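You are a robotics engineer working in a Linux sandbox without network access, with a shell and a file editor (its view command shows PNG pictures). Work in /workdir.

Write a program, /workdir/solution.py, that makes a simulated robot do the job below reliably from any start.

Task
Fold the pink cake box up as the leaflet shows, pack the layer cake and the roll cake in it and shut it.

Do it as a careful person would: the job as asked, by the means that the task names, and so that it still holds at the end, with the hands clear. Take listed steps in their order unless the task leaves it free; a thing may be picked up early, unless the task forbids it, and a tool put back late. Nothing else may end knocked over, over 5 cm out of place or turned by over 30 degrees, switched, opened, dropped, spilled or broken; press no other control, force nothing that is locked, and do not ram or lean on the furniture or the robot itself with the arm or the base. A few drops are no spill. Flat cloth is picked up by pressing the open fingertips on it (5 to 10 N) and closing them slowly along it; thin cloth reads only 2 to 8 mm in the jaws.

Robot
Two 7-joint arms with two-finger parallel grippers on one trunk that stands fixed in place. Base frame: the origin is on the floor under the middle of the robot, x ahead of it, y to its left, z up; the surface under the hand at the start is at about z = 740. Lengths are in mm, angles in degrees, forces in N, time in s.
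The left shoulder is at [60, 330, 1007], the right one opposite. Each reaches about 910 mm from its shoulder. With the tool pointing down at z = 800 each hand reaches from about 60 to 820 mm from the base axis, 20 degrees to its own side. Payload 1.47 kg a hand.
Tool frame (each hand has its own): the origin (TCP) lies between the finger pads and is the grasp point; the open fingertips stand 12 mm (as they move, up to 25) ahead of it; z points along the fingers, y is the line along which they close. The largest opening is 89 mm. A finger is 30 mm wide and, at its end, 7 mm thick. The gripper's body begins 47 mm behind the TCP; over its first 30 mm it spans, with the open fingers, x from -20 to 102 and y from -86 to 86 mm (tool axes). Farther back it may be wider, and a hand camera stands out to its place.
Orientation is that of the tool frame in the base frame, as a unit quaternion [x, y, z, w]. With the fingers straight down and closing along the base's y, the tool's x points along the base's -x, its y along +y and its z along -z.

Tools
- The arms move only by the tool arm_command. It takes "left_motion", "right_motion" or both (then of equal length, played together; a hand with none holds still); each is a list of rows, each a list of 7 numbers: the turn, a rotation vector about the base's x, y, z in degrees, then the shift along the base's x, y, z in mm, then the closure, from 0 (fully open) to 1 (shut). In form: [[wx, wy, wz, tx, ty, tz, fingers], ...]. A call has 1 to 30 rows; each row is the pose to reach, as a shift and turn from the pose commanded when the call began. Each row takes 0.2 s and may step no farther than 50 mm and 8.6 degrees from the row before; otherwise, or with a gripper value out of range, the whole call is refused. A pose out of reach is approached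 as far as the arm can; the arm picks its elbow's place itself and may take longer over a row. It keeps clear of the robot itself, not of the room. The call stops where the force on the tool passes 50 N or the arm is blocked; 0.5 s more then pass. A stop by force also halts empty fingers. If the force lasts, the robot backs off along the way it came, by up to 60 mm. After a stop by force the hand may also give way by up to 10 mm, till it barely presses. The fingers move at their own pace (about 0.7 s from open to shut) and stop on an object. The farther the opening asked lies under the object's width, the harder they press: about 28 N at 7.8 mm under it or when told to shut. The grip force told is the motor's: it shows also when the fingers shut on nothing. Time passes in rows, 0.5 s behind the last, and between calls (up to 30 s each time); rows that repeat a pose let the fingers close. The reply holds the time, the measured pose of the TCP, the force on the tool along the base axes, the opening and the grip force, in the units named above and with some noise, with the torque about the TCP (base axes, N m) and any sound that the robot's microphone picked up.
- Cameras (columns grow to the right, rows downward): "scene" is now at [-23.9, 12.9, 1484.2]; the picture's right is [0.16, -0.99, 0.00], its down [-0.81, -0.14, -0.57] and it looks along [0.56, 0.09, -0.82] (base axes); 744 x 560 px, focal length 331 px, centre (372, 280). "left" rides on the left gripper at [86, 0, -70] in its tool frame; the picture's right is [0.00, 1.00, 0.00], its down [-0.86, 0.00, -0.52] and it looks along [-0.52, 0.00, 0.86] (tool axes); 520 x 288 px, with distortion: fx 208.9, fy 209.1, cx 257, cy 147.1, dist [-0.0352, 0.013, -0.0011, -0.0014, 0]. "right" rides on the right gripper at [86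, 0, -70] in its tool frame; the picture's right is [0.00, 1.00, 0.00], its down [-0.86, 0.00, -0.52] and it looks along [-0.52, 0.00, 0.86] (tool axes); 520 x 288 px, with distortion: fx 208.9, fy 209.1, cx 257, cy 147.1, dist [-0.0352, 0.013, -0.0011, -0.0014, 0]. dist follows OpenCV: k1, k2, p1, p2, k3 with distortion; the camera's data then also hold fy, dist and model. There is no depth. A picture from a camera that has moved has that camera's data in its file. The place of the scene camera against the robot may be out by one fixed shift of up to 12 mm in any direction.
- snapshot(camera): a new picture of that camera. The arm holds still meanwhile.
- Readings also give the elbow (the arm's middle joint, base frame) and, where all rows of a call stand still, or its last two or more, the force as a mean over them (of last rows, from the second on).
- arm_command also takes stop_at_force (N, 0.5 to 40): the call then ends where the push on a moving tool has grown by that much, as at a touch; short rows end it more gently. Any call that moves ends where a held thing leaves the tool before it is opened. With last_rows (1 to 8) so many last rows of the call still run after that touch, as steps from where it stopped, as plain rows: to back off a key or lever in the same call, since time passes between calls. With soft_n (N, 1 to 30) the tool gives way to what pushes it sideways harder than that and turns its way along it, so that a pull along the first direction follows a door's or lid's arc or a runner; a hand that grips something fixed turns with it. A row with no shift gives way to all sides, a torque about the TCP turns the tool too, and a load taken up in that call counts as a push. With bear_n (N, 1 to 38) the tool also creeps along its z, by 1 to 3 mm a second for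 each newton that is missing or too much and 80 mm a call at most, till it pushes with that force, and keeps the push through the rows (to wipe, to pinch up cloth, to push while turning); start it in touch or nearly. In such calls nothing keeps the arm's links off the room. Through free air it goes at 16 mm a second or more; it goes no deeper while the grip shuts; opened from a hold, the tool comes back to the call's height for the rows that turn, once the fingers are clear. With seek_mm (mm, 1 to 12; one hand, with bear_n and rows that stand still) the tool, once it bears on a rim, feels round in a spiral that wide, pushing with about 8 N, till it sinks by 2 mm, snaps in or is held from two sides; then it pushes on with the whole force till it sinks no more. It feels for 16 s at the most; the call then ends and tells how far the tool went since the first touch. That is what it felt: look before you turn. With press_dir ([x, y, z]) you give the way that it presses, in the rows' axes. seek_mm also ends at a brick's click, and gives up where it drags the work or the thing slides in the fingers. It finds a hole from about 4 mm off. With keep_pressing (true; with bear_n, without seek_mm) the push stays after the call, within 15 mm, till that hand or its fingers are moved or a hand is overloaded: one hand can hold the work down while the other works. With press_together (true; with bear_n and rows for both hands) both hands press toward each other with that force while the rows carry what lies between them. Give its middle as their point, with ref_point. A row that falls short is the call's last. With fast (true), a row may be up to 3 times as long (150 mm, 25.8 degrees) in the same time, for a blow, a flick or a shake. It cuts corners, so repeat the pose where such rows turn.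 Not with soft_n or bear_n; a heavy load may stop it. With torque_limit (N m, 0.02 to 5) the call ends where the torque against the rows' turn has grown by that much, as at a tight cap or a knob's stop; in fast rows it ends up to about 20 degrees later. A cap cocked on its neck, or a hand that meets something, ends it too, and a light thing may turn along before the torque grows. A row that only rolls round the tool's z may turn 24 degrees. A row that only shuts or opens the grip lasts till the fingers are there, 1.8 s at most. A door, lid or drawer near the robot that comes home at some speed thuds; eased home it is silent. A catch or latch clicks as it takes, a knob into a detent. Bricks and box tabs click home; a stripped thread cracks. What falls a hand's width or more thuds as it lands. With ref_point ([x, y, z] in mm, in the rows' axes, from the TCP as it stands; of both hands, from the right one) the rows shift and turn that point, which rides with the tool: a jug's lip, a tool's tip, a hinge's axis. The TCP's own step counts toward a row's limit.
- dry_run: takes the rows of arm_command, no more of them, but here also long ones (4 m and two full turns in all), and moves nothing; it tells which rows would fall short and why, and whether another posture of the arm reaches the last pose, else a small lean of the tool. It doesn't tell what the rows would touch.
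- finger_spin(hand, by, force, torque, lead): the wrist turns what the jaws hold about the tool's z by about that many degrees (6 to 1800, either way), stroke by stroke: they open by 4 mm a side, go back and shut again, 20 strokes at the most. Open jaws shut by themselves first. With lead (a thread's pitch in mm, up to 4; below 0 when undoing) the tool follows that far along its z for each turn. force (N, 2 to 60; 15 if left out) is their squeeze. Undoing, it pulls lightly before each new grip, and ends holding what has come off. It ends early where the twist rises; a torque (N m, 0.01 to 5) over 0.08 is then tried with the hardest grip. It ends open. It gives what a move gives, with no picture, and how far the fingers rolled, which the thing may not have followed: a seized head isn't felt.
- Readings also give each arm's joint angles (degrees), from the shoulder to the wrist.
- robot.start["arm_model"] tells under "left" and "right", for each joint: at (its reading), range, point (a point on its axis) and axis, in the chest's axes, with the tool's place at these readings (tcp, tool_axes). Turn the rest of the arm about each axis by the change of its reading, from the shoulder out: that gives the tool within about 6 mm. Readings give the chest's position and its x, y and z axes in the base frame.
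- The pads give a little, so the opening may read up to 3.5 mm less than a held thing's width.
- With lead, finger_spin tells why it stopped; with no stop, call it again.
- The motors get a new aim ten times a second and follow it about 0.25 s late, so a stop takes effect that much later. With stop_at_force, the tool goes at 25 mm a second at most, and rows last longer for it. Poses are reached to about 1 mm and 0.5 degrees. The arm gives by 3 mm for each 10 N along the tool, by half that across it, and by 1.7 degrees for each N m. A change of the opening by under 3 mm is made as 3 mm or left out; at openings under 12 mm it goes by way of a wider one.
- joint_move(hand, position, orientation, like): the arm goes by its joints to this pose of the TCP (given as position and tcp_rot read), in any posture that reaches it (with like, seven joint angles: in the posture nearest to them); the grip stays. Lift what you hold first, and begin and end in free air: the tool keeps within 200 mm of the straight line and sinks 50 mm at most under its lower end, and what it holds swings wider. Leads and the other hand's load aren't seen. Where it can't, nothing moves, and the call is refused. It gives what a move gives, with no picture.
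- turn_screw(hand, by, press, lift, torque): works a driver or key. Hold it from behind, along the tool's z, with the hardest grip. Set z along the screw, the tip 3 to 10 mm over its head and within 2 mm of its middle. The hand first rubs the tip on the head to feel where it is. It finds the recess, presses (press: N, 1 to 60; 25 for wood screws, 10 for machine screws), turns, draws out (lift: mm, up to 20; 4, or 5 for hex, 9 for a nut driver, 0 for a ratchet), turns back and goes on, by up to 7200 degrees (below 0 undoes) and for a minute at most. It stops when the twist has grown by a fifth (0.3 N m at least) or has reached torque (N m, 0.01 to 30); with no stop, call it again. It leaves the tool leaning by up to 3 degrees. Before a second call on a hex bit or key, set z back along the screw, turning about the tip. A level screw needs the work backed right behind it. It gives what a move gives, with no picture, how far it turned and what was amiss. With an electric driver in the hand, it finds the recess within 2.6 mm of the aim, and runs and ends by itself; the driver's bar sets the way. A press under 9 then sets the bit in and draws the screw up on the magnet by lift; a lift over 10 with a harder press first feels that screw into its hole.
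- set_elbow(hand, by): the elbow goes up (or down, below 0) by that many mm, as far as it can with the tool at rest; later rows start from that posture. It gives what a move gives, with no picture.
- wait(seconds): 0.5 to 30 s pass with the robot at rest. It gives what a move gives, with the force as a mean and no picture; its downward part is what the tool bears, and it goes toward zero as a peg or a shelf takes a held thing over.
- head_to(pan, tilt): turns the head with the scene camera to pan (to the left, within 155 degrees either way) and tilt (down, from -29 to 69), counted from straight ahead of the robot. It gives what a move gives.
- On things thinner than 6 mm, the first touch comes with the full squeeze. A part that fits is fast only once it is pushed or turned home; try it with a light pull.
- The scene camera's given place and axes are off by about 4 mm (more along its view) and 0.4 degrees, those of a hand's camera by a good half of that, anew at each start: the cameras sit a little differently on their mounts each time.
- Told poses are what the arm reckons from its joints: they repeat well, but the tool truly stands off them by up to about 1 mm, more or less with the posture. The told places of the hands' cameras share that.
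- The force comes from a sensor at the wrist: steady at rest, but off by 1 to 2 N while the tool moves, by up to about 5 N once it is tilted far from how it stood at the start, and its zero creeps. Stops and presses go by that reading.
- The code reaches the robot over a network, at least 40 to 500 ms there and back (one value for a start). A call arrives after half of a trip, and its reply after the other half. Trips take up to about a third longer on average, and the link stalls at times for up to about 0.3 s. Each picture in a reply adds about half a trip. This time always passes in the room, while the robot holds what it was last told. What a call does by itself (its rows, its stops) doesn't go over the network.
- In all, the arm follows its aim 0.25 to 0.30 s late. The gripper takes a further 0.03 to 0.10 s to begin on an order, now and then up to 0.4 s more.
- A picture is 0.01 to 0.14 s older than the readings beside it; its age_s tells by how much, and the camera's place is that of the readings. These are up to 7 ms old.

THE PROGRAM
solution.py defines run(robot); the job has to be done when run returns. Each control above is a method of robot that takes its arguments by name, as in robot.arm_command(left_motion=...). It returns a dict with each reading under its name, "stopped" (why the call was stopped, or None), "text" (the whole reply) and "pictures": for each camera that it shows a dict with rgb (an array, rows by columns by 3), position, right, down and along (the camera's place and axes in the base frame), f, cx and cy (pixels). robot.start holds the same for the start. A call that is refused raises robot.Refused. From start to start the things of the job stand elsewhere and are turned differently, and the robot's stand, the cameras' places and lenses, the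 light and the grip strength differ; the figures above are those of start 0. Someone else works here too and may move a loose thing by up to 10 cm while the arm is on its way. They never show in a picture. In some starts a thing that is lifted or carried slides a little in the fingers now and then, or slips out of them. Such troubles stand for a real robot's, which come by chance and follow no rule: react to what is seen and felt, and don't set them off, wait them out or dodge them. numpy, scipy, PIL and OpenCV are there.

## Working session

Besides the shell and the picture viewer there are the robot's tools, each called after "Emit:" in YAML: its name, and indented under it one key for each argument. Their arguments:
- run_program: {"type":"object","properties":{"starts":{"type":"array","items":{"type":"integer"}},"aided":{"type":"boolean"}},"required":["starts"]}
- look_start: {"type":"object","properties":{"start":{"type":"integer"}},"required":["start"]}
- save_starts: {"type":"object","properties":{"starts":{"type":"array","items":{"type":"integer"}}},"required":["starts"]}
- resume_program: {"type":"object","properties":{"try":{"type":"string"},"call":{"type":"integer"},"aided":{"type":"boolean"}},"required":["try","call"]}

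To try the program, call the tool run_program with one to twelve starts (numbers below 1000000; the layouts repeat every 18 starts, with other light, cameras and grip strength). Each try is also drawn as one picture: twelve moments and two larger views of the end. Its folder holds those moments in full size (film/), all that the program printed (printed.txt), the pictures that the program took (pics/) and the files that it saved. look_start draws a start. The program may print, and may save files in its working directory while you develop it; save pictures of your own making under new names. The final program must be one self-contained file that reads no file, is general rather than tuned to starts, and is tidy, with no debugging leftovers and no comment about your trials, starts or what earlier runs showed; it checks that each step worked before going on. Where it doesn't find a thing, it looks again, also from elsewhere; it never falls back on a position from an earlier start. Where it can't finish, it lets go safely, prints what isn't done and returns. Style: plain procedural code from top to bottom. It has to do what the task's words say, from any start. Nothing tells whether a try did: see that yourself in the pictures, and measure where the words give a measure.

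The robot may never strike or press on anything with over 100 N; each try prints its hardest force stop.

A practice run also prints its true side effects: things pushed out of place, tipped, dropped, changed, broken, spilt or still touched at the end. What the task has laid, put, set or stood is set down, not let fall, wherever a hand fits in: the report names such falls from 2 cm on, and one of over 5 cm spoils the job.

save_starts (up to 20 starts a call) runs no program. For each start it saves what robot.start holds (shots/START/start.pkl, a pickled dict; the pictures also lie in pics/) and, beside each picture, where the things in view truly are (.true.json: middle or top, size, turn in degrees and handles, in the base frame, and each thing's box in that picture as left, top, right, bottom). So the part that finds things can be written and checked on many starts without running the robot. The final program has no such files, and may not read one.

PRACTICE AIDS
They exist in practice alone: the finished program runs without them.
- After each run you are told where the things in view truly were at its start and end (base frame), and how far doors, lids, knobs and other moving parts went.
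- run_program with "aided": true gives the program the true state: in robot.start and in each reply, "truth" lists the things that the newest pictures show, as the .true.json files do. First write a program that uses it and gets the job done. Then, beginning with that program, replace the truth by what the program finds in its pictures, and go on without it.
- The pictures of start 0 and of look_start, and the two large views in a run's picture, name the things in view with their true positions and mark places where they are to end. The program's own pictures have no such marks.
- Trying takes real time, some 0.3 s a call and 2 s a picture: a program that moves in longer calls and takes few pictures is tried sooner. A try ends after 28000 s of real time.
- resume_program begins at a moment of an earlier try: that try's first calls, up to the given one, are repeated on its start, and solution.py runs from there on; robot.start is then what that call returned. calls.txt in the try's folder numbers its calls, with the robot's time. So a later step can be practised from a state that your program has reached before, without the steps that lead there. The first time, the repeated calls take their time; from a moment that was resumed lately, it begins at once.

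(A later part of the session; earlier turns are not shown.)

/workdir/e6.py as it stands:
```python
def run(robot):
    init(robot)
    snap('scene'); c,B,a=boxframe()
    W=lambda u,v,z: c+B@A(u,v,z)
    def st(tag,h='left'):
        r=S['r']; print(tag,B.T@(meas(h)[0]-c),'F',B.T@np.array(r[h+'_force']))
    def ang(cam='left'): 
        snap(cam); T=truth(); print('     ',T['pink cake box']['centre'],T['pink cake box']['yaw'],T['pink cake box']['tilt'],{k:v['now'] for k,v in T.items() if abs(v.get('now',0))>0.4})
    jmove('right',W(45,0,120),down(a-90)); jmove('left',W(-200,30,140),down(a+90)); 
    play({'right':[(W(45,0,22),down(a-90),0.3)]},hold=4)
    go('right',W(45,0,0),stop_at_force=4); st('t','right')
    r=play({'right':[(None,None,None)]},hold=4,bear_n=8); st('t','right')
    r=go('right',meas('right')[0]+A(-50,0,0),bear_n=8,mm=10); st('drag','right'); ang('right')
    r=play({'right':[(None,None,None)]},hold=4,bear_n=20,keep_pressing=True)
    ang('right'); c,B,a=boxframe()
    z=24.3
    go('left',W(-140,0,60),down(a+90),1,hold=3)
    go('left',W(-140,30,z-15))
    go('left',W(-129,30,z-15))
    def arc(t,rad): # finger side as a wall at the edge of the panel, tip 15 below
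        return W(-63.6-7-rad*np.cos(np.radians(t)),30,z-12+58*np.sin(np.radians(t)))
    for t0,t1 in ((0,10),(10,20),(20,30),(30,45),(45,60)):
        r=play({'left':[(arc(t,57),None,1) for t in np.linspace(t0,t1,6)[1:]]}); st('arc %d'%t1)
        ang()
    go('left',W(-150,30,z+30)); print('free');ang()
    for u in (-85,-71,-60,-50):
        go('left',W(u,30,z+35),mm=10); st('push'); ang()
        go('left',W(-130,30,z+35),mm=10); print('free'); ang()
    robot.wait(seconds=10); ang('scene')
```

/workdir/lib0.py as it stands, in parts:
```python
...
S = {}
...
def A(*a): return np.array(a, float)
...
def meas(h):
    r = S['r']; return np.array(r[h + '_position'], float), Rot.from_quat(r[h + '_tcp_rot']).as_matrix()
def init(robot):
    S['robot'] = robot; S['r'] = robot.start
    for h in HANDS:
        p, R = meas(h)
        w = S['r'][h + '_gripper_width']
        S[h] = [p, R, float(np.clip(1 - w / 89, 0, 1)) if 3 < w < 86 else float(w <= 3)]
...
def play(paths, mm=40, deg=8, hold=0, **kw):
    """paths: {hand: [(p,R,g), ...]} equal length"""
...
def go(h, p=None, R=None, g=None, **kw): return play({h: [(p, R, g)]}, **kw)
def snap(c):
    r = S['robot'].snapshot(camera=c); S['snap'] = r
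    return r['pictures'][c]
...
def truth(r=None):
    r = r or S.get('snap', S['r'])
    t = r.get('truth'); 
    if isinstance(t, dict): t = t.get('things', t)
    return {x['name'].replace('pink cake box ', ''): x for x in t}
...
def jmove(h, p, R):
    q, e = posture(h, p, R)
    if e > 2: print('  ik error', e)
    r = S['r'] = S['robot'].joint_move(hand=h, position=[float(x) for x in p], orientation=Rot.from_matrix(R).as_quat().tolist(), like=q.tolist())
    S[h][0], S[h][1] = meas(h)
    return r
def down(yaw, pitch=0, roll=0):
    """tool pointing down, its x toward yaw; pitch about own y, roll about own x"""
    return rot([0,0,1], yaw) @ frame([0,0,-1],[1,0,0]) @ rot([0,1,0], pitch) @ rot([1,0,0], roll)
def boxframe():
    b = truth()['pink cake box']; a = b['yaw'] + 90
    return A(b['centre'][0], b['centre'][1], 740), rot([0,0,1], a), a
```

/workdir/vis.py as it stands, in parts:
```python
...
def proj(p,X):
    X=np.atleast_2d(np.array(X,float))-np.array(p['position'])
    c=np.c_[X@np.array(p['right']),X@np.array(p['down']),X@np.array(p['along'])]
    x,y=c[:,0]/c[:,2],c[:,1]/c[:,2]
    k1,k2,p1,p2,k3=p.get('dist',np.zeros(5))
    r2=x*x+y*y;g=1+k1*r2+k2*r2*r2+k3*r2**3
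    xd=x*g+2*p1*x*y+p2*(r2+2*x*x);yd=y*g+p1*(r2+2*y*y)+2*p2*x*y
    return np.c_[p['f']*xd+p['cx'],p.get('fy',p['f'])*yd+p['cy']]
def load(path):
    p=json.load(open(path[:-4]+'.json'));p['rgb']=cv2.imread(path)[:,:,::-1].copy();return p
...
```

Emit:
run_program:
  starts: [1]
  aided: true

```text
start 1: the program ran to its end; ended at 65 s after 50 calls; force stops 0; side effects: none; picture: runs/010_start1/film.png
truly, at the start (base frame, mm): pink cake box middle [550.0, -13.0, 741.0], turned -92.0 degrees; layer cake middle [731.0, 365.0, 769.0], turned -19.0 degrees; pink cake box inside top [554.0, -13.0, 742.0], turned -92.0 degrees; roll cake middle [679.0, -310.0, 769.0], turned -159.0 degrees
truly, at the end (base frame, mm): pink cake box middle [563.0, -6.0, 741.0], turned -93.0 degrees; layer cake middle [731.0, 365.0, 769.0], turned -19.0 degrees; pink cake box inside top [567.0, -6.0, 742.0], turned -93.0 degrees; roll cake middle [679.0, -310.0, 769.0], turned -159.0 degrees; pink cake box back wall middle [655.0, -11.0, 741.0], turned to -0.0 degrees (shut 90.0, open 0.0); pink cake box front wall middle [471.0, -1.0, 741.0], turned to 0.1 degrees (shut 90.0, open 0.0); pink cake box right outer wall middle [556.0, -130.0, 741.0], turned to 0.0 degrees (shut 90.0, open 0.0); pink cake box right back ear middle [647.0, -132.0, 741.0], turned to 0.0 degrees (shut 90.0, open 0.0); pink cake box left outer wall middle [570.0, 119.0, 741.0], turned to 0.0 degrees (shut 90.0, open 0.0); pink cake box left back ear middle [660.0, 111.0, 741.0], turned to 0.2 degrees (shut 90.0, open 0.0); pink cake box right wall top middle [554.0, -162.0, 741.0], turned to 0.0 degrees (shut 90.0, open 0.0); pink cake box lid middle [746.0, -16.0,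 741.0], turned to 0.0 degrees (shut 90.0, open 0.0); pink cake box right front ear middle [465.0, -122.0, 741.0], turned to 0.0 degrees (shut 90.0, open 0.0); pink cake box left wall top middle [571.0, 150.0, 741.0], turned to 0.0 degrees (shut 90.0, open 0.0); pink cake box left front ear middle [478.0, 121.0, 741.0], turned to 0.0 degrees (shut 90.0, open 0.0); pink cake box right inner wall middle [552.0, -192.0, 741.0], turned to -0.0 degrees (shut 90.0, open 0.0)
truly, parts that move: pink cake box back wall turns from 90 (shut) to 0 (open) degrees: -0 at the start, -0 to -0 on the way, -0 at the end; pink cake box right back ear turns from 90 (shut) to 0 (open) degrees: 0 at the start, 0 to 0 on the way, 0 at the end; pink cake box left back ear turns from 90 (shut) to 0 (open) degrees: 0 at the start, 0 to 0.2 on the way, 0.2 at the end; pink cake box right outer wall turns from 90 (shut) to 0 (open) degrees: 0 at the start, 0 to 0 on the way, 0 at the end; pink cake box left outer wall turns from 90 (shut) to 0 (open) degrees: 0 at the start, 0 to 0 on the way, 0 at the end; pink cake box front wall turns from 90 (shut) to 0 (open) degrees: 0 at the start, 0 to 0.1 on the way, 0.1 at the end; pink cake box lid turns from 90 (shut) to 0 (open) degrees: 0 at the start, 0 to 0 on the way, 0 at the end; pink cake box right wall top turns from 90 (shut) to 0 (open) degrees: 0 at the start, 0 to 0 on the way, 0 at the end
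closed
t [45.2 -0.  26.5] F [-0.4 -0.4  2.4]
drag [15.2 -1.5 26.6] F [0.9 0.  2. ]
      [542.0, -12.0, 741.0] -92.0 0 {}
closed hard
t [45.6  0.5 26.3] F [-2.3 -1.1  6.7]
drag [74.9  1.7 26.5] F [-3.6  0.5  9.1]
      [560.0, -10.0, 741.0] -92.0 0 {}
pitch
t [44.8 -0.2 30.2] F [0.2 0.7 1.8]
drag [14.7 -1.5 30.1] F [ 1.7 -0.   2.2]
      [551.0, -10.0, 741.0] -92.0 0 {}
pitch
t [44.6 -0.2 30. ] F [-1.2 -1.2  4.8]
drag [73.9  0.7 30. ] F [-2.6  0.1  6.7]
      [569.0, -8.0, 741.0] -92.0 0 {}
open
t [45.2 -0.1 14.4] F [-0.3 -0.1  2.3]
drag [15.2 -1.5 14.4] F [1.3 0.4 2.5]
      [556.0, -7.0, 741.0] -92.0 0 {}
open pitch
t [45.1  0.2 18.6] F [-0.5 -0.   3.4]
drag [74.5  0.9 18.6] F [-1.9 -0.5  5. ]
      [575.0, -7.0, 741.0] -93.0 0 {}
roll
t [44.8  0.2 25.8] F [-0.7  0.2  4.2]
drag [16.  -0.7 25.6] F [1.8 0.6 4.7]
      [563.0, -6.0, 741.0] -93.0 0 {}
pitch40
t [38.4 -1.2 30.5] F [-0.4  0.9  3.7]
drag [38.4 -1.2 30.5] F [-1.4  0.5  4.3]
      [563.0, -6.0, 741.0] -93.0 0 {}
```

```bash
cd /workdir; python3 - <<'EOF'
s=open('e6.py').read()
a=s.index("    jmove('right'"); b=s.index("    z=24.3")
s=s[:a]+"""    jmove('right',W(45,0,120),down(a-90)); jmove('left',W(-200,30,140),down(a+90)); 
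    for k in range(5):
        go('right',W(50,0,35),down(a-90),1,hold=3)
        go('right',W(50,0,23.5))
        go('right',W(0,0,23.5),mm=10); go('right',W(0,0,40))
        ang('right'); c,B,a=boxframe()
        if c[0]<495: break
    go('right',W(30,-20,45),down(a-90,-30))
    go('right',W(30,-20,0),stop_at_force=3)
    r=play({'right':[(None,None,None)]},hold=8,bear_n=20,keep_pressing=True,press_dir=[0,0,-1]); st('hold','right')
    ang('right'); c,B,a=boxframe()
"""+s[b:].replace("go('left',W(-140,30,z-15))","go('left',W(-140,30,z-15),stop_at_force=5)")
open('e6.py','w').write(s)
EOF
cat lib0.py e6.py > solution.py
```

```text
(no output)
```

Emit:
run_program:
  starts: [1]
  aided: true

```text
start 1: the program ran to its end; ended at 78 s after 60 calls; force stops 0; side effects: cake box is still touched; picture: runs/011_start1/film.png
truly, at the start (base frame, mm): pink cake box middle [550.0, -13.0, 741.0], turned -92.0 degrees; layer cake middle [731.0, 365.0, 769.0], turned -19.0 degrees; pink cake box inside top [554.0, -13.0, 742.0], turned -92.0 degrees; roll cake middle [679.0, -310.0, 769.0], turned -159.0 degrees
truly, at the end (base frame, mm): pink cake box middle [485.0, -2.0, 741.0], turned -93.0 degrees; layer cake middle [731.0, 365.0, 769.0], turned -19.0 degrees; pink cake box inside top [489.0, -2.0, 742.0], turned -93.0 degrees; pink cake box front wall middle [396.0, 2.0, 755.0], turned to 28.6 degrees (shut 90.0, open 0.0); pink cake box back wall middle [577.0, -6.0, 741.0], turned to 0.0 degrees (shut 90.0, open 0.0); pink cake box right outer wall middle [479.0, -127.0, 741.0], turned to 0.0 degrees (shut 90.0, open 0.0); pink cake box left front ear middle [403.0, 124.0, 754.0], turned to 0.1 degrees (shut 90.0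, open 0.0); pink cake box right back ear middle [570.0, -127.0, 741.0], turned to 0.0 degrees (shut 90.0, open 0.0); pink cake box right wall top middle [478.0, -158.0, 741.0], turned to -0.0 degrees (shut 90.0, open 0.0); pink cake box left outer wall middle [490.0, 123.0, 741.0], turned to 0.0 degrees (shut 90.0, open 0.0); pink cake box right front ear middle [392.0, -120.0, 754.0], turned to 0.0 degrees (shut 90.0, open 0.0); pink cake box left back ear middle [581.0, 116.0, 741.0], turned to 0.0 degrees (shut 90.0, open 0.0); pink cake box lid middle [669.0, -10.0, 741.0], turned to -0.0 degrees (shut 90.0, open 0.0); pink cake box right inner wall middle [477.0, -189.0, 741.0], turned to -0.0 degrees (shut 90.0, open 0.0); pink cake box right lid wing middle [666.0, -119.0, 741.0], turned to 0.0 degrees (shut 90.0, open 0.0); pink cake box left lid wing middle [676.0, 99.0, 741.0], turned to 0.1 degrees (shut 90.0, open 0.0)
truly, parts that move: pink cake box back wall turns from 90 (shut) to 0 (open) degrees: -0 at the start, -0 to 0.2 on the way, 0 at the end; pink cake box left back ear turns from 90 (shut) to 0 (open) degrees: 0 at the start, 0 to 0 on the way, 0 at the end; pink cake box right back ear turns from 90 (shut) to 0 (open) degrees: 0 at the start, 0 to 0 on the way, 0 at the end; pink cake box left outer wall turns from 90 (shut) to 0 (open) degrees: 0 at the start, 0 to 0.1 on the way, 0 at the end; pink cake box right outer wall turns from 90 (shut) to 0 (open) degrees: 0 at the start, 0 to 0 on the way, 0 at the end; pink cake box front wall turns from 90 (shut) to 0 (open) degrees: 0 at the start, -1.1 to 63.1 on the way, 28.6 at the end; pink cake box lid turns from 90 (shut) to 0 (open) degrees: 0 at the start, 0 to 0 on the way, -0 at the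 end; pink cake box left wall top turns from 90 (shut) to 0 (open) degrees: 0 at the start, 0 to 0 on the way, -0 at the end
      [534.0, -11.0, 741.0] -92.0 0 {}
      [518.0, -8.0, 741.0] -92.0 0 {}
      [498.0, -6.0, 741.0] -92.0 0 {}
      [479.0, -3.0, 741.0] -92.0 0 {}
hold [ 30.9 -19.9  30.3] F [-5.3 -2.2 19.7]
      [480.0, -3.0, 741.0] -92.0 0 {}
arc 10 [-129.9   32.2   19.8] F [-5.4  2.5 -0.8]
      [484.0, -2.0, 741.0] -93.0 0 {'front wall': 10.1}
arc 20 [-127.    32.2   30.1] F [-6.2  1.8 -0.4]
      [484.0, -2.0, 741.0] -93.0 0 {'front wall': 20.7}
arc 30 [-122.6   32.1   39.1] F [-6.   2.1  0.8]
      [485.0, -2.0, 741.0] -93.0 0 {'front wall': 30.7}
arc 45 [-112.4   31.6   52.1] F [-4.4  2.2  1.7]
      [485.0, -2.0, 741.0] -93.0 0 {'front wall': 47.0}
arc 60 [-99.4  30.5  62.4] F [-2.7  0.7  0.8]
      [485.0, -2.0, 741.0] -93.0 0 {'front wall': 63.1}
free
      [485.0, -2.0, 741.0] -93.0 0 {'front wall': 28.7}
push [-84.6  30.6  58.8] F [-0.2 -0.2  0.4]
      [485.0, -2.0, 741.0] -93.0 0 {'front wall': 28.7}
free
      [485.0, -2.0, 741.0] -93.0 0 {'front wall': 28.7}
push [-70.3  31.3  59.2] F [-0.1  0.2  0.2]
      [485.0, -2.0, 741.0] -93.0 0 {'front wall': 28.7}
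free
      [485.0, -2.0, 741.0] -93.0 0 {'front wall': 28.7}
push [-59.2  31.1  58.7] F [0.1 0.1 0.2]
      [485.0, -2.0, 741.0] -93.0 0 {'front wall': 28.7}
free
      [485.0, -2.0, 741.0] -93.0 0 {'front wall': 28.6}
push [-49.   31.1  59.5] F [-0.   0.1  0.1]
      [485.0, -2.0, 741.0] -93.0 0 {'front wall': 28.6}
free
      [485.0, -2.0, 741.0] -93.0 0 {'front wall': 28.6}
      [485.0, -2.0, 741.0] -93.0 0 {'front wall': 28.6}
```

```bash
cd /workdir; cat > e8.py <<'EOF'
def run(robot):
    init(robot)
    snap('scene'); c,B,a=boxframe()
    W=lambda u,v,z: c+B@A(u,v,z)
    def st(tag,h='left'):
        r=S['r']; print(tag,B.T@(meas(h)[0]-c),'F',B.T@np.array(r[h+'_force']))
    def ang(cam='left'): 
        snap(cam); T=truth(); print('     ',T['pink cake box']['centre'],T['pink cake box']['yaw'],T['pink cake box']['tilt'],{k:v['now'] for k,v in T.items() if abs(v.get('now',0))>0.4})
    z=24.3
    go('left',W(-135,30,z+12)); 
    go('left',W(-115,30,z+15),mm=10);go('left',W(-100,30,z+30),mm=10)
    for u,h in ((-85,35),(-71,35),(-60,35),(-50,35),(-40,28),(-30,20),(-22,10)):
        go('left',W(u,30,z+h),mm=10); st('push'); ang()
        go('left',W(min(u,-50),30,z+35),mm=10);go('left',W(-115,30,z+30),mm=10); print('free'); ang()
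    robot.wait(seconds=30); ang('left')
    # second time to 90, held for a while
    go('left',W(-71,30,z+35),mm=10); st('push'); ang()
    robot.wait(seconds=30); S['r']=robot.wait(seconds=1); st('later')
    go('left',W(-115,30,z+30),mm=10); print('free'); ang()
EOF
cat lib0.py e8.py > solution.py
```

```text
(no output)
```

Emit:
resume_program:
  try: "runs/011_start1"
  call: 60
  aided: true

```text
start 1: the program ran to its end; ended at 185 s after 47 calls; force stops 1, the hardest at 50 N; side effects: cake box is still touched; picture: runs/012_start1/film.png
truly, at the start (base frame, mm): pink cake box middle [550.0, -13.0, 741.0], turned -92.0 degrees; layer cake middle [731.0, 365.0, 769.0], turned -19.0 degrees; pink cake box inside top [554.0, -13.0, 742.0], turned -92.0 degrees; roll cake middle [679.0, -310.0, 769.0], turned -159.0 degrees
truly, at the end (base frame, mm): pink cake box middle [513.0, -4.0, 741.0], turned -97.0 degrees; layer cake middle [731.0, 365.0, 769.0], turned -19.0 degrees; pink cake box inside top [517.0, -4.0, 742.0], turned -97.0 degrees; pink cake box front wall middle [443.0, 5.0, 769.0], turned to 76.2 degrees (shut 90.0, open 0.0); pink cake box back wall middle [605.0, -15.0, 741.0], turned to 0.0 degrees (shut 90.0, open 0.0); pink cake box right outer wall middle [498.0, -128.0, 741.0], turned to 0.0 degrees (shut 90.0, open 0.0); pink cake box right front ear middle [429.0, -116.0, 768.0], turned to -0.1 degrees (shut 90.0, open 0.0); pink cake box left front ear middle [458.0, 126.0, 768.0], turned to -0.3 degrees (shut 90.0, open 0.0); pink cake box right back ear middle [589.0, -135.0, 741.0], turned to 0.9 degrees (shut 90.0, open 0.0); pink cake box right wall top middle [494.0, -159.0, 741.0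], turned to -0.0 degrees (shut 90.0, open 0.0); pink cake box left outer wall middle [528.0, 121.0, 741.0], turned to 0.1 degrees (shut 90.0, open 0.0); pink cake box left back ear middle [618.0, 106.0, 741.0], turned to 0.4 degrees (shut 90.0, open 0.0); pink cake box right inner wall middle [491.0, -189.0, 741.0], turned to -0.1 degrees (shut 90.0, open 0.0); pink cake box left wall top middle [532.0, 152.0, 741.0], turned to -0.1 degrees (shut 90.0, open 0.0); pink cake box lid middle [695.0, -25.0, 741.0], turned to -0.0 degrees (shut 90.0, open 0.0); pink cake box right lid wing middle [685.0, -134.0, 741.0], turned to 0.8 degrees (shut 90.0, open 0.0)
truly, parts that move: pink cake box back wall turns from 90 (shut) to 0 (open) degrees: -0 at the start, -0 to 0.4 on the way, 0 at the end; pink cake box left back ear turns from 90 (shut) to 0 (open) degrees: 0 at the start, 0 to 0.4 on the way, 0.4 at the end; pink cake box right back ear turns from 90 (shut) to 0 (open) degrees: 0 at the start, 0 to 1 on the way, 0.9 at the end; pink cake box left outer wall turns from 90 (shut) to 0 (open) degrees: 0 at the start, 0 to 0.3 on the way, 0.1 at the end; pink cake box right outer wall turns from 90 (shut) to 0 (open) degrees: 0 at the start, 0 to 0.4 on the way, 0 at the end; pink cake box front wall turns from 90 (shut) to 0 (open) degrees: 0 at the start, -1.1 to 144.1 on the way, 76.2 at the end; pink cake box lid turns from 90 (shut) to 0 (open) degrees: 0 at the start, -0.5 to 0 on the way, -0 at the end; pink cake box left wall top turns from 90 (shut) to 0 (open) degrees: 0 at the start, -0.1 to 0 on the way, -0.1 at the end
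push [-84.7  30.1  59.6] F [-2.1 -0.2  1.3]
      [490.0, -3.0, 741.0] -93.0 0 {'front wall': 78.0}
free
      [490.0, -3.0, 741.0] -93.0 0 {'front wall': 42.0}
push [-71.2  30.1  59.2] F [-1.9  0.6  0.8]
      [490.0, -3.0, 741.0] -93.0 0 {'front wall': 92.0}
free
      [490.0, -3.0, 741.0] -93.0 0 {'front wall': 46.5}
push [-60.6  29.8  58.9] F [-2.4  0.1 -0.4]
      [490.0, -3.0, 741.0] -93.0 0 {'front wall': 106.1}
free
      [490.0, -3.0, 741.0] -93.0 0 {'front wall': 54.5}
push [-50.3  29.9  59.2] F [-1.7  0.1  0.3]
      [490.0, -3.0, 741.0] -93.0 0 {'front wall': 118.1}
free
      [490.0, -3.0, 741.0] -93.0 0 {'front wall': 61.9}
push [-40.3  29.6  52.2] F [-2.7 -0.3  0. ]
      [490.0, -3.0, 741.0] -93.0 0 {'front wall': 133.0}
free
      [490.0, -3.0, 741.0] -93.0 0 {'front wall': 68.1}
push [-33.1  28.6  45.1] F [-8.   0.1  4.4]
      [493.0, -3.0, 741.0] -94.0 0 {'front wall': 144.1, 'left front ear': -11.0, 'right front ear': -11.0, 'right back ear': 0.5}
free
      [493.0, -3.0, 741.0] -94.0 0 {'front wall': 74.7, 'right back ear': 0.5, 'right front ear': -0.5}
   stopped: stopped in row 10 (right hand): the force on the tool passed its limit at 50 N (the readings are from after the stop); the commanded pose is now the measured one
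push [-38.   28.4  39.3] F [-0.4 -0.5  2.5]
      [505.0, -4.0, 741.0] -95.0 0 {'front wall': 131.0, 'right back ear': 1.0}
free
      [513.0, -4.0, 741.0] -97.0 0 {'front wall': 76.3, 'right back ear': 0.9, 'right lid wing': 0.8}
      [513.0, -4.0, 741.0] -97.0 0 {'front wall': 76.3, 'right back ear': 0.9, 'right lid wing': 0.8}
push [-70.8  31.   58.8] F [0.  0.  0.2]
      [513.0, -4.0, 741.0] -97.0 0 {'front wall': 76.3, 'right back ear': 0.9, 'right lid wing': 0.8}
later [-71.1  30.7  58.9] F [-0.1 -0.1  0.4]
free
      [513.0, -4.0, 741.0] -97.0 0 {'front wall': 76.2, 'right back ear': 0.9, 'right lid wing': 0.8}
```

```bash
cd /workdir
cat >> lib0.py <<'EOF'
def tipoff(g): return 12.2 + np.sqrt(55 ** 2 - (89 * (1 - g) / 2 - 9) ** 2) - 42.04
def setbox(cam='scene'):
    if cam: snap(cam)
    S['c'], S['B'], S['a'] = boxframe()
def P(tip, R, g=1):
    """way point from the fingertips' middle and tool axes in the box frame"""
    R = S['B'] @ R
    return (S['c'] + S['B'] @ np.array(tip, float) - R[:, 2] * tipoff(g), R, g)
def tipof(h, cmd=False):
    p, R = S[h][:2] if cmd else meas(h)
    return S['B'].T @ (p + R[:, 2] * tipoff(S[h][2]) - S['c'])
def force(h): return S['B'].T @ np.array(S['r'][h + '_force'])
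def mv(h, tip, R, g=1, **kw): return play({h: [P(tip, R, g)]}, **kw)
def st(tag, h): print(tag, h, tipof(h), 'F', force(h), 'w', S['r'][h + '_gripper_width'])
SH = lambda k: ''.join(w[0] for w in k.split()[:-1]).upper() + '_' + k.split()[-1] if ' ' in k else k
def ang(cam='scene', tag=''):
    snap(cam); T = truth(); b = T.get('pink cake box', {})
    print('   ', tag, b.get('centre'), b.get('yaw'), b.get('tilt'), {SH(k): round(v['now']) for k, v in T.items() if abs(v.get('now', 0)) > 0.6})
def sounds(r):
    for l in r['text'].split('\n'):
        if any(w in l for w in ('click', 'sound', 'thud', 'heard')): print('    SOUND', l)
def hold(h, u, v, R, g=1, n=25):
    mv(h, (u, v, 20), R, g, hold=1)
    mv(h, (u, v, -5), R, g, stop_at_force=3)
    play({h: [(None, None, None)]}, hold=6, bear_n=n, keep_pressing=True, press_dir=[0, 0, -1])
EOF
cat > e9.py <<'EOF'
def front(h):
    R=down(0)
    mv(h,(-143,25,12),R,hold=2)
    mv(h,(-143,25,-4),R,stop_at_force=2); z=tipof(h)[2]
    r=mv(h,(-128,25,z-0.4),R,stop_at_force=6,mm=2); st('edge',h)
    e=tipof(h,True); L=-63.6-(e[0]+15.5); print('L',L)
    path=[]
    for t in [0,0,3,6,9,12,16,20,25,30,36,42,50,58,66,74,82,90,98,106,114,122,128,134]:
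        ph=np.interp(t,[8,60],[0,30]); d=np.interp(t,[15,70],[0,14]); rad=L-np.interp(t,[0,20,60],[1.5,2.5,0])
        th=np.radians(t); R=down(0,ph)
        C=A(-63.6-rad*np.cos(th),25,z+rad*np.sin(th))
        C+= d*(R[:,2] if t<90-ph else A(np.cos(th),0,-np.sin(th)))
        path.append(P(C-15.5*R[:,0],R))
    play({h:path}); st('folded',h); ang(h)
    play({h:[P((-100,25,70),R)]}); ang(h)
def run(robot):
    init(robot); setbox()
    jmove('left',*P((200,60,110),down(0,30))[:2]); snap('left')
    mv('left',(220,100,70),down(0,30),0); snap('left')
    mv('left',(100,100,70),down(0,30),0); snap('left')
    mv('left',(-50,100,70),down(0,30),0); snap('left')
    mv('left',(30,150,70),down(0,30),0); snap('left')
    mv('left',(-143,25,80),down(0))
    jmove('right',*P((55,0,100),down(0))[:2])
    hold('right',55,15,down(0)); st('hold','right')
    front('left'); st('hold','right')
EOF
cat lib0.py e9.py > solution.py; python3 -c "
from lib0 import *
print(down(0,30))"
```

```text
[[ 0.9  0.   0.5]
 [ 0.  -1.   0. ]
 [ 0.5  0.  -0.9]]
```

Emit:
run_program:
  starts: [1]
  aided: true

```text
start 1: the program ran to its end; ended at 32 s after 23 calls; force stops 0; side effects: cake box is still touched; cake box back is still touched; picture: runs/013_start1/film.png
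truly, at the start (base frame, mm): pink cake box middle [550.0, -13.0, 741.0], turned -92.0 degrees; layer cake middle [731.0, 365.0, 769.0], turned -19.0 degrees; pink cake box inside top [554.0, -13.0, 742.0], turned -92.0 degrees; roll cake middle [679.0, -310.0, 769.0], turned -159.0 degrees
truly, at the end (base frame, mm): pink cake box middle [553.0, -11.0, 741.0], turned -92.0 degrees; layer cake middle [731.0, 365.0, 769.0], turned -19.0 degrees; pink cake box inside top [557.0, -11.0, 742.0], turned -92.0 degrees; roll cake middle [679.0, -310.0, 769.0], turned -159.0 degrees; pink cake box back wall middle [646.0, -15.0, 741.0], turned to 0.0 degrees (shut 90.0, open 0.0); pink cake box front wall middle [461.0, -8.0, 741.0], turned to 0.6 degrees (shut 90.0, open 0.0); pink cake box left back ear middle [649.0, 107.0, 741.0], turned to 0.0 degrees (shut 90.0, open 0.0); pink cake box left outer wall middle [558.0, 114.0, 741.0], turned to 0.0 degrees (shut 90.0, open 0.0); pink cake box lid middle [737.0, -18.0, 741.0], turned to -0.0 degrees (shut 90.0, open 0.0); pink cake box left front ear middle [467.0, 114.0, 741.0], turned to 0.0 degrees (shut 90.0, open 0.0); pink cake box right back ear middle [639.0, -136.0, 741.0], turned to 0.0 degrees (shut 90.0, open 0.0); pink cake box right outer wall middle [548.0, -136.0, 741.0], turned to 0.0 degrees (shut 90.0, open 0.0); pink cake box left wall top middle [559.0, 145.0, 741.0], turned to -0.0 degrees (shut 90.0, open 0.0); pink cake box left lid wing middle [743.0, 91.0, 741.0], turned to 0.0 degrees (shut 90.0, open 0.0); pink cake box right front ear middle [457.0, -129.0, 741.0], turned to 0.0 degrees (shut 90.0, open 0.0); pink cake box right wall top middle [547.0, -167.0, 741.0], turned to -0.0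 degrees (shut 90.0, open 0.0)
truly, parts that move: pink cake box left lid wing turns from 90 (shut) to 0 (open) degrees: 0 at the start, 0 to 0 on the way, 0 at the end; pink cake box lid turns from 90 (shut) to 0 (open) degrees: 0 at the start, 0 to 0 on the way, -0 at the end; pink cake box tuck flap turns from 90 (shut) to 0 (open) degrees: -0 at the start, -0 to -0 on the way, -0 at the end; pink cake box back wall turns from 90 (shut) to 0 (open) degrees: -0 at the start, -0 to -0 on the way, 0 at the end; pink cake box left back ear turns from 90 (shut) to 0 (open) degrees: 0 at the start, 0 to 0 on the way, 0 at the end; pink cake box right lid wing turns from 90 (shut) to 0 (open) degrees: 0 at the start, 0 to 0 on the way, 0 at the end; pink cake box left outer wall turns from 90 (shut) to 0 (open) degrees: 0 at the start, 0 to 0 on the way, 0 at the end; pink cake box right back ear turns from 90 (shut) to 0 (open) degrees: 0 at the start, 0 to 0 on the way, 0 at the end
hold right [57.5 16.1  1.7] F [-8.4 -5.2 25. ] w 0.0
edge left [-134.7   25.4   -0. ] F [0.1 0.1 0.9] w 0.0
L 55.56467174758759
folded left [-48.6  24.5  21.8] F [-0.3  0.1  0.3] w 0.0
     [553.0, -11.0, 741.0] -92.0 0 {}
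     [553.0, -11.0, 741.0] -92.0 0 {}
hold right [59.2 16.7  1.7] F [-4.8 -3.3 24.1] w 0.0
```

```bash
cd /workdir
python3 -c "
from vis import *
import glob
fs=sorted(glob.glob('runs/013_start1/pics/*left.png'))[1:6]
a=np.radians(-92.2+90);c=np.array([550,-13.]);s=3
U,V=np.meshgrid(np.arange(320,-140,-1/s),np.arange(235,-5,-1/s),indexing='ij')
X=np.c_[c[0]+U.ravel()*np.cos(a)-V.ravel()*np.sin(a),c[1]+U.ravel()*np.sin(a)+V.ravel()*np.cos(a),np.full(U.size,741.5)]
acc=np.zeros(U.shape+(3,));W=np.zeros(U.shape)
for f in fs:
    p=load(f);uv=proj(p,X).reshape(*U.shape,2).astype(np.float32)
    t=cv2.remap(p['rgb'],uv[...,0],uv[...,1],cv2.INTER_CUBIC).astype(float)
    fm=np.ones((288,520),np.uint8);fm[175:,60:200]=0;fm[175:,330:460]=0
    ok=cv2.remap(fm,uv[...,0],uv[...,1],cv2.INTER_NEAREST)
    w=ok/(p['position'][2]-740)**8/(1+((uv[...,0]-257)/200)**2+((uv[...,1]-147)/100)**2)**6*1e18
    acc+=t*w[...,None];W+=w
t=(acc/(W[...,None]+1e-12)).astype(np.uint8)
for u in range(-140,320,20):
    cv2.line(t,(0,(320-u)*s),(720,(320-u)*s),(0,255,0) if u%100==0 else (0,120,255),1); cv2.putText(t,str(u),(0,(320-u)*s),0,.45,(255,255,255),1)
for v in range(0,235,20):
    cv2.line(t,((235-v)*s,0),((235-v)*s,1380),(0,255,0) if v%100==0 else (0,120,255),1); cv2.putText(t,str(v),((235-v)*s-12,14),0,.45,(255,255,255),1)
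cv2.imwrite('tmp/a.png',t[:,:,::-1])"
```

```text
(no output)
```

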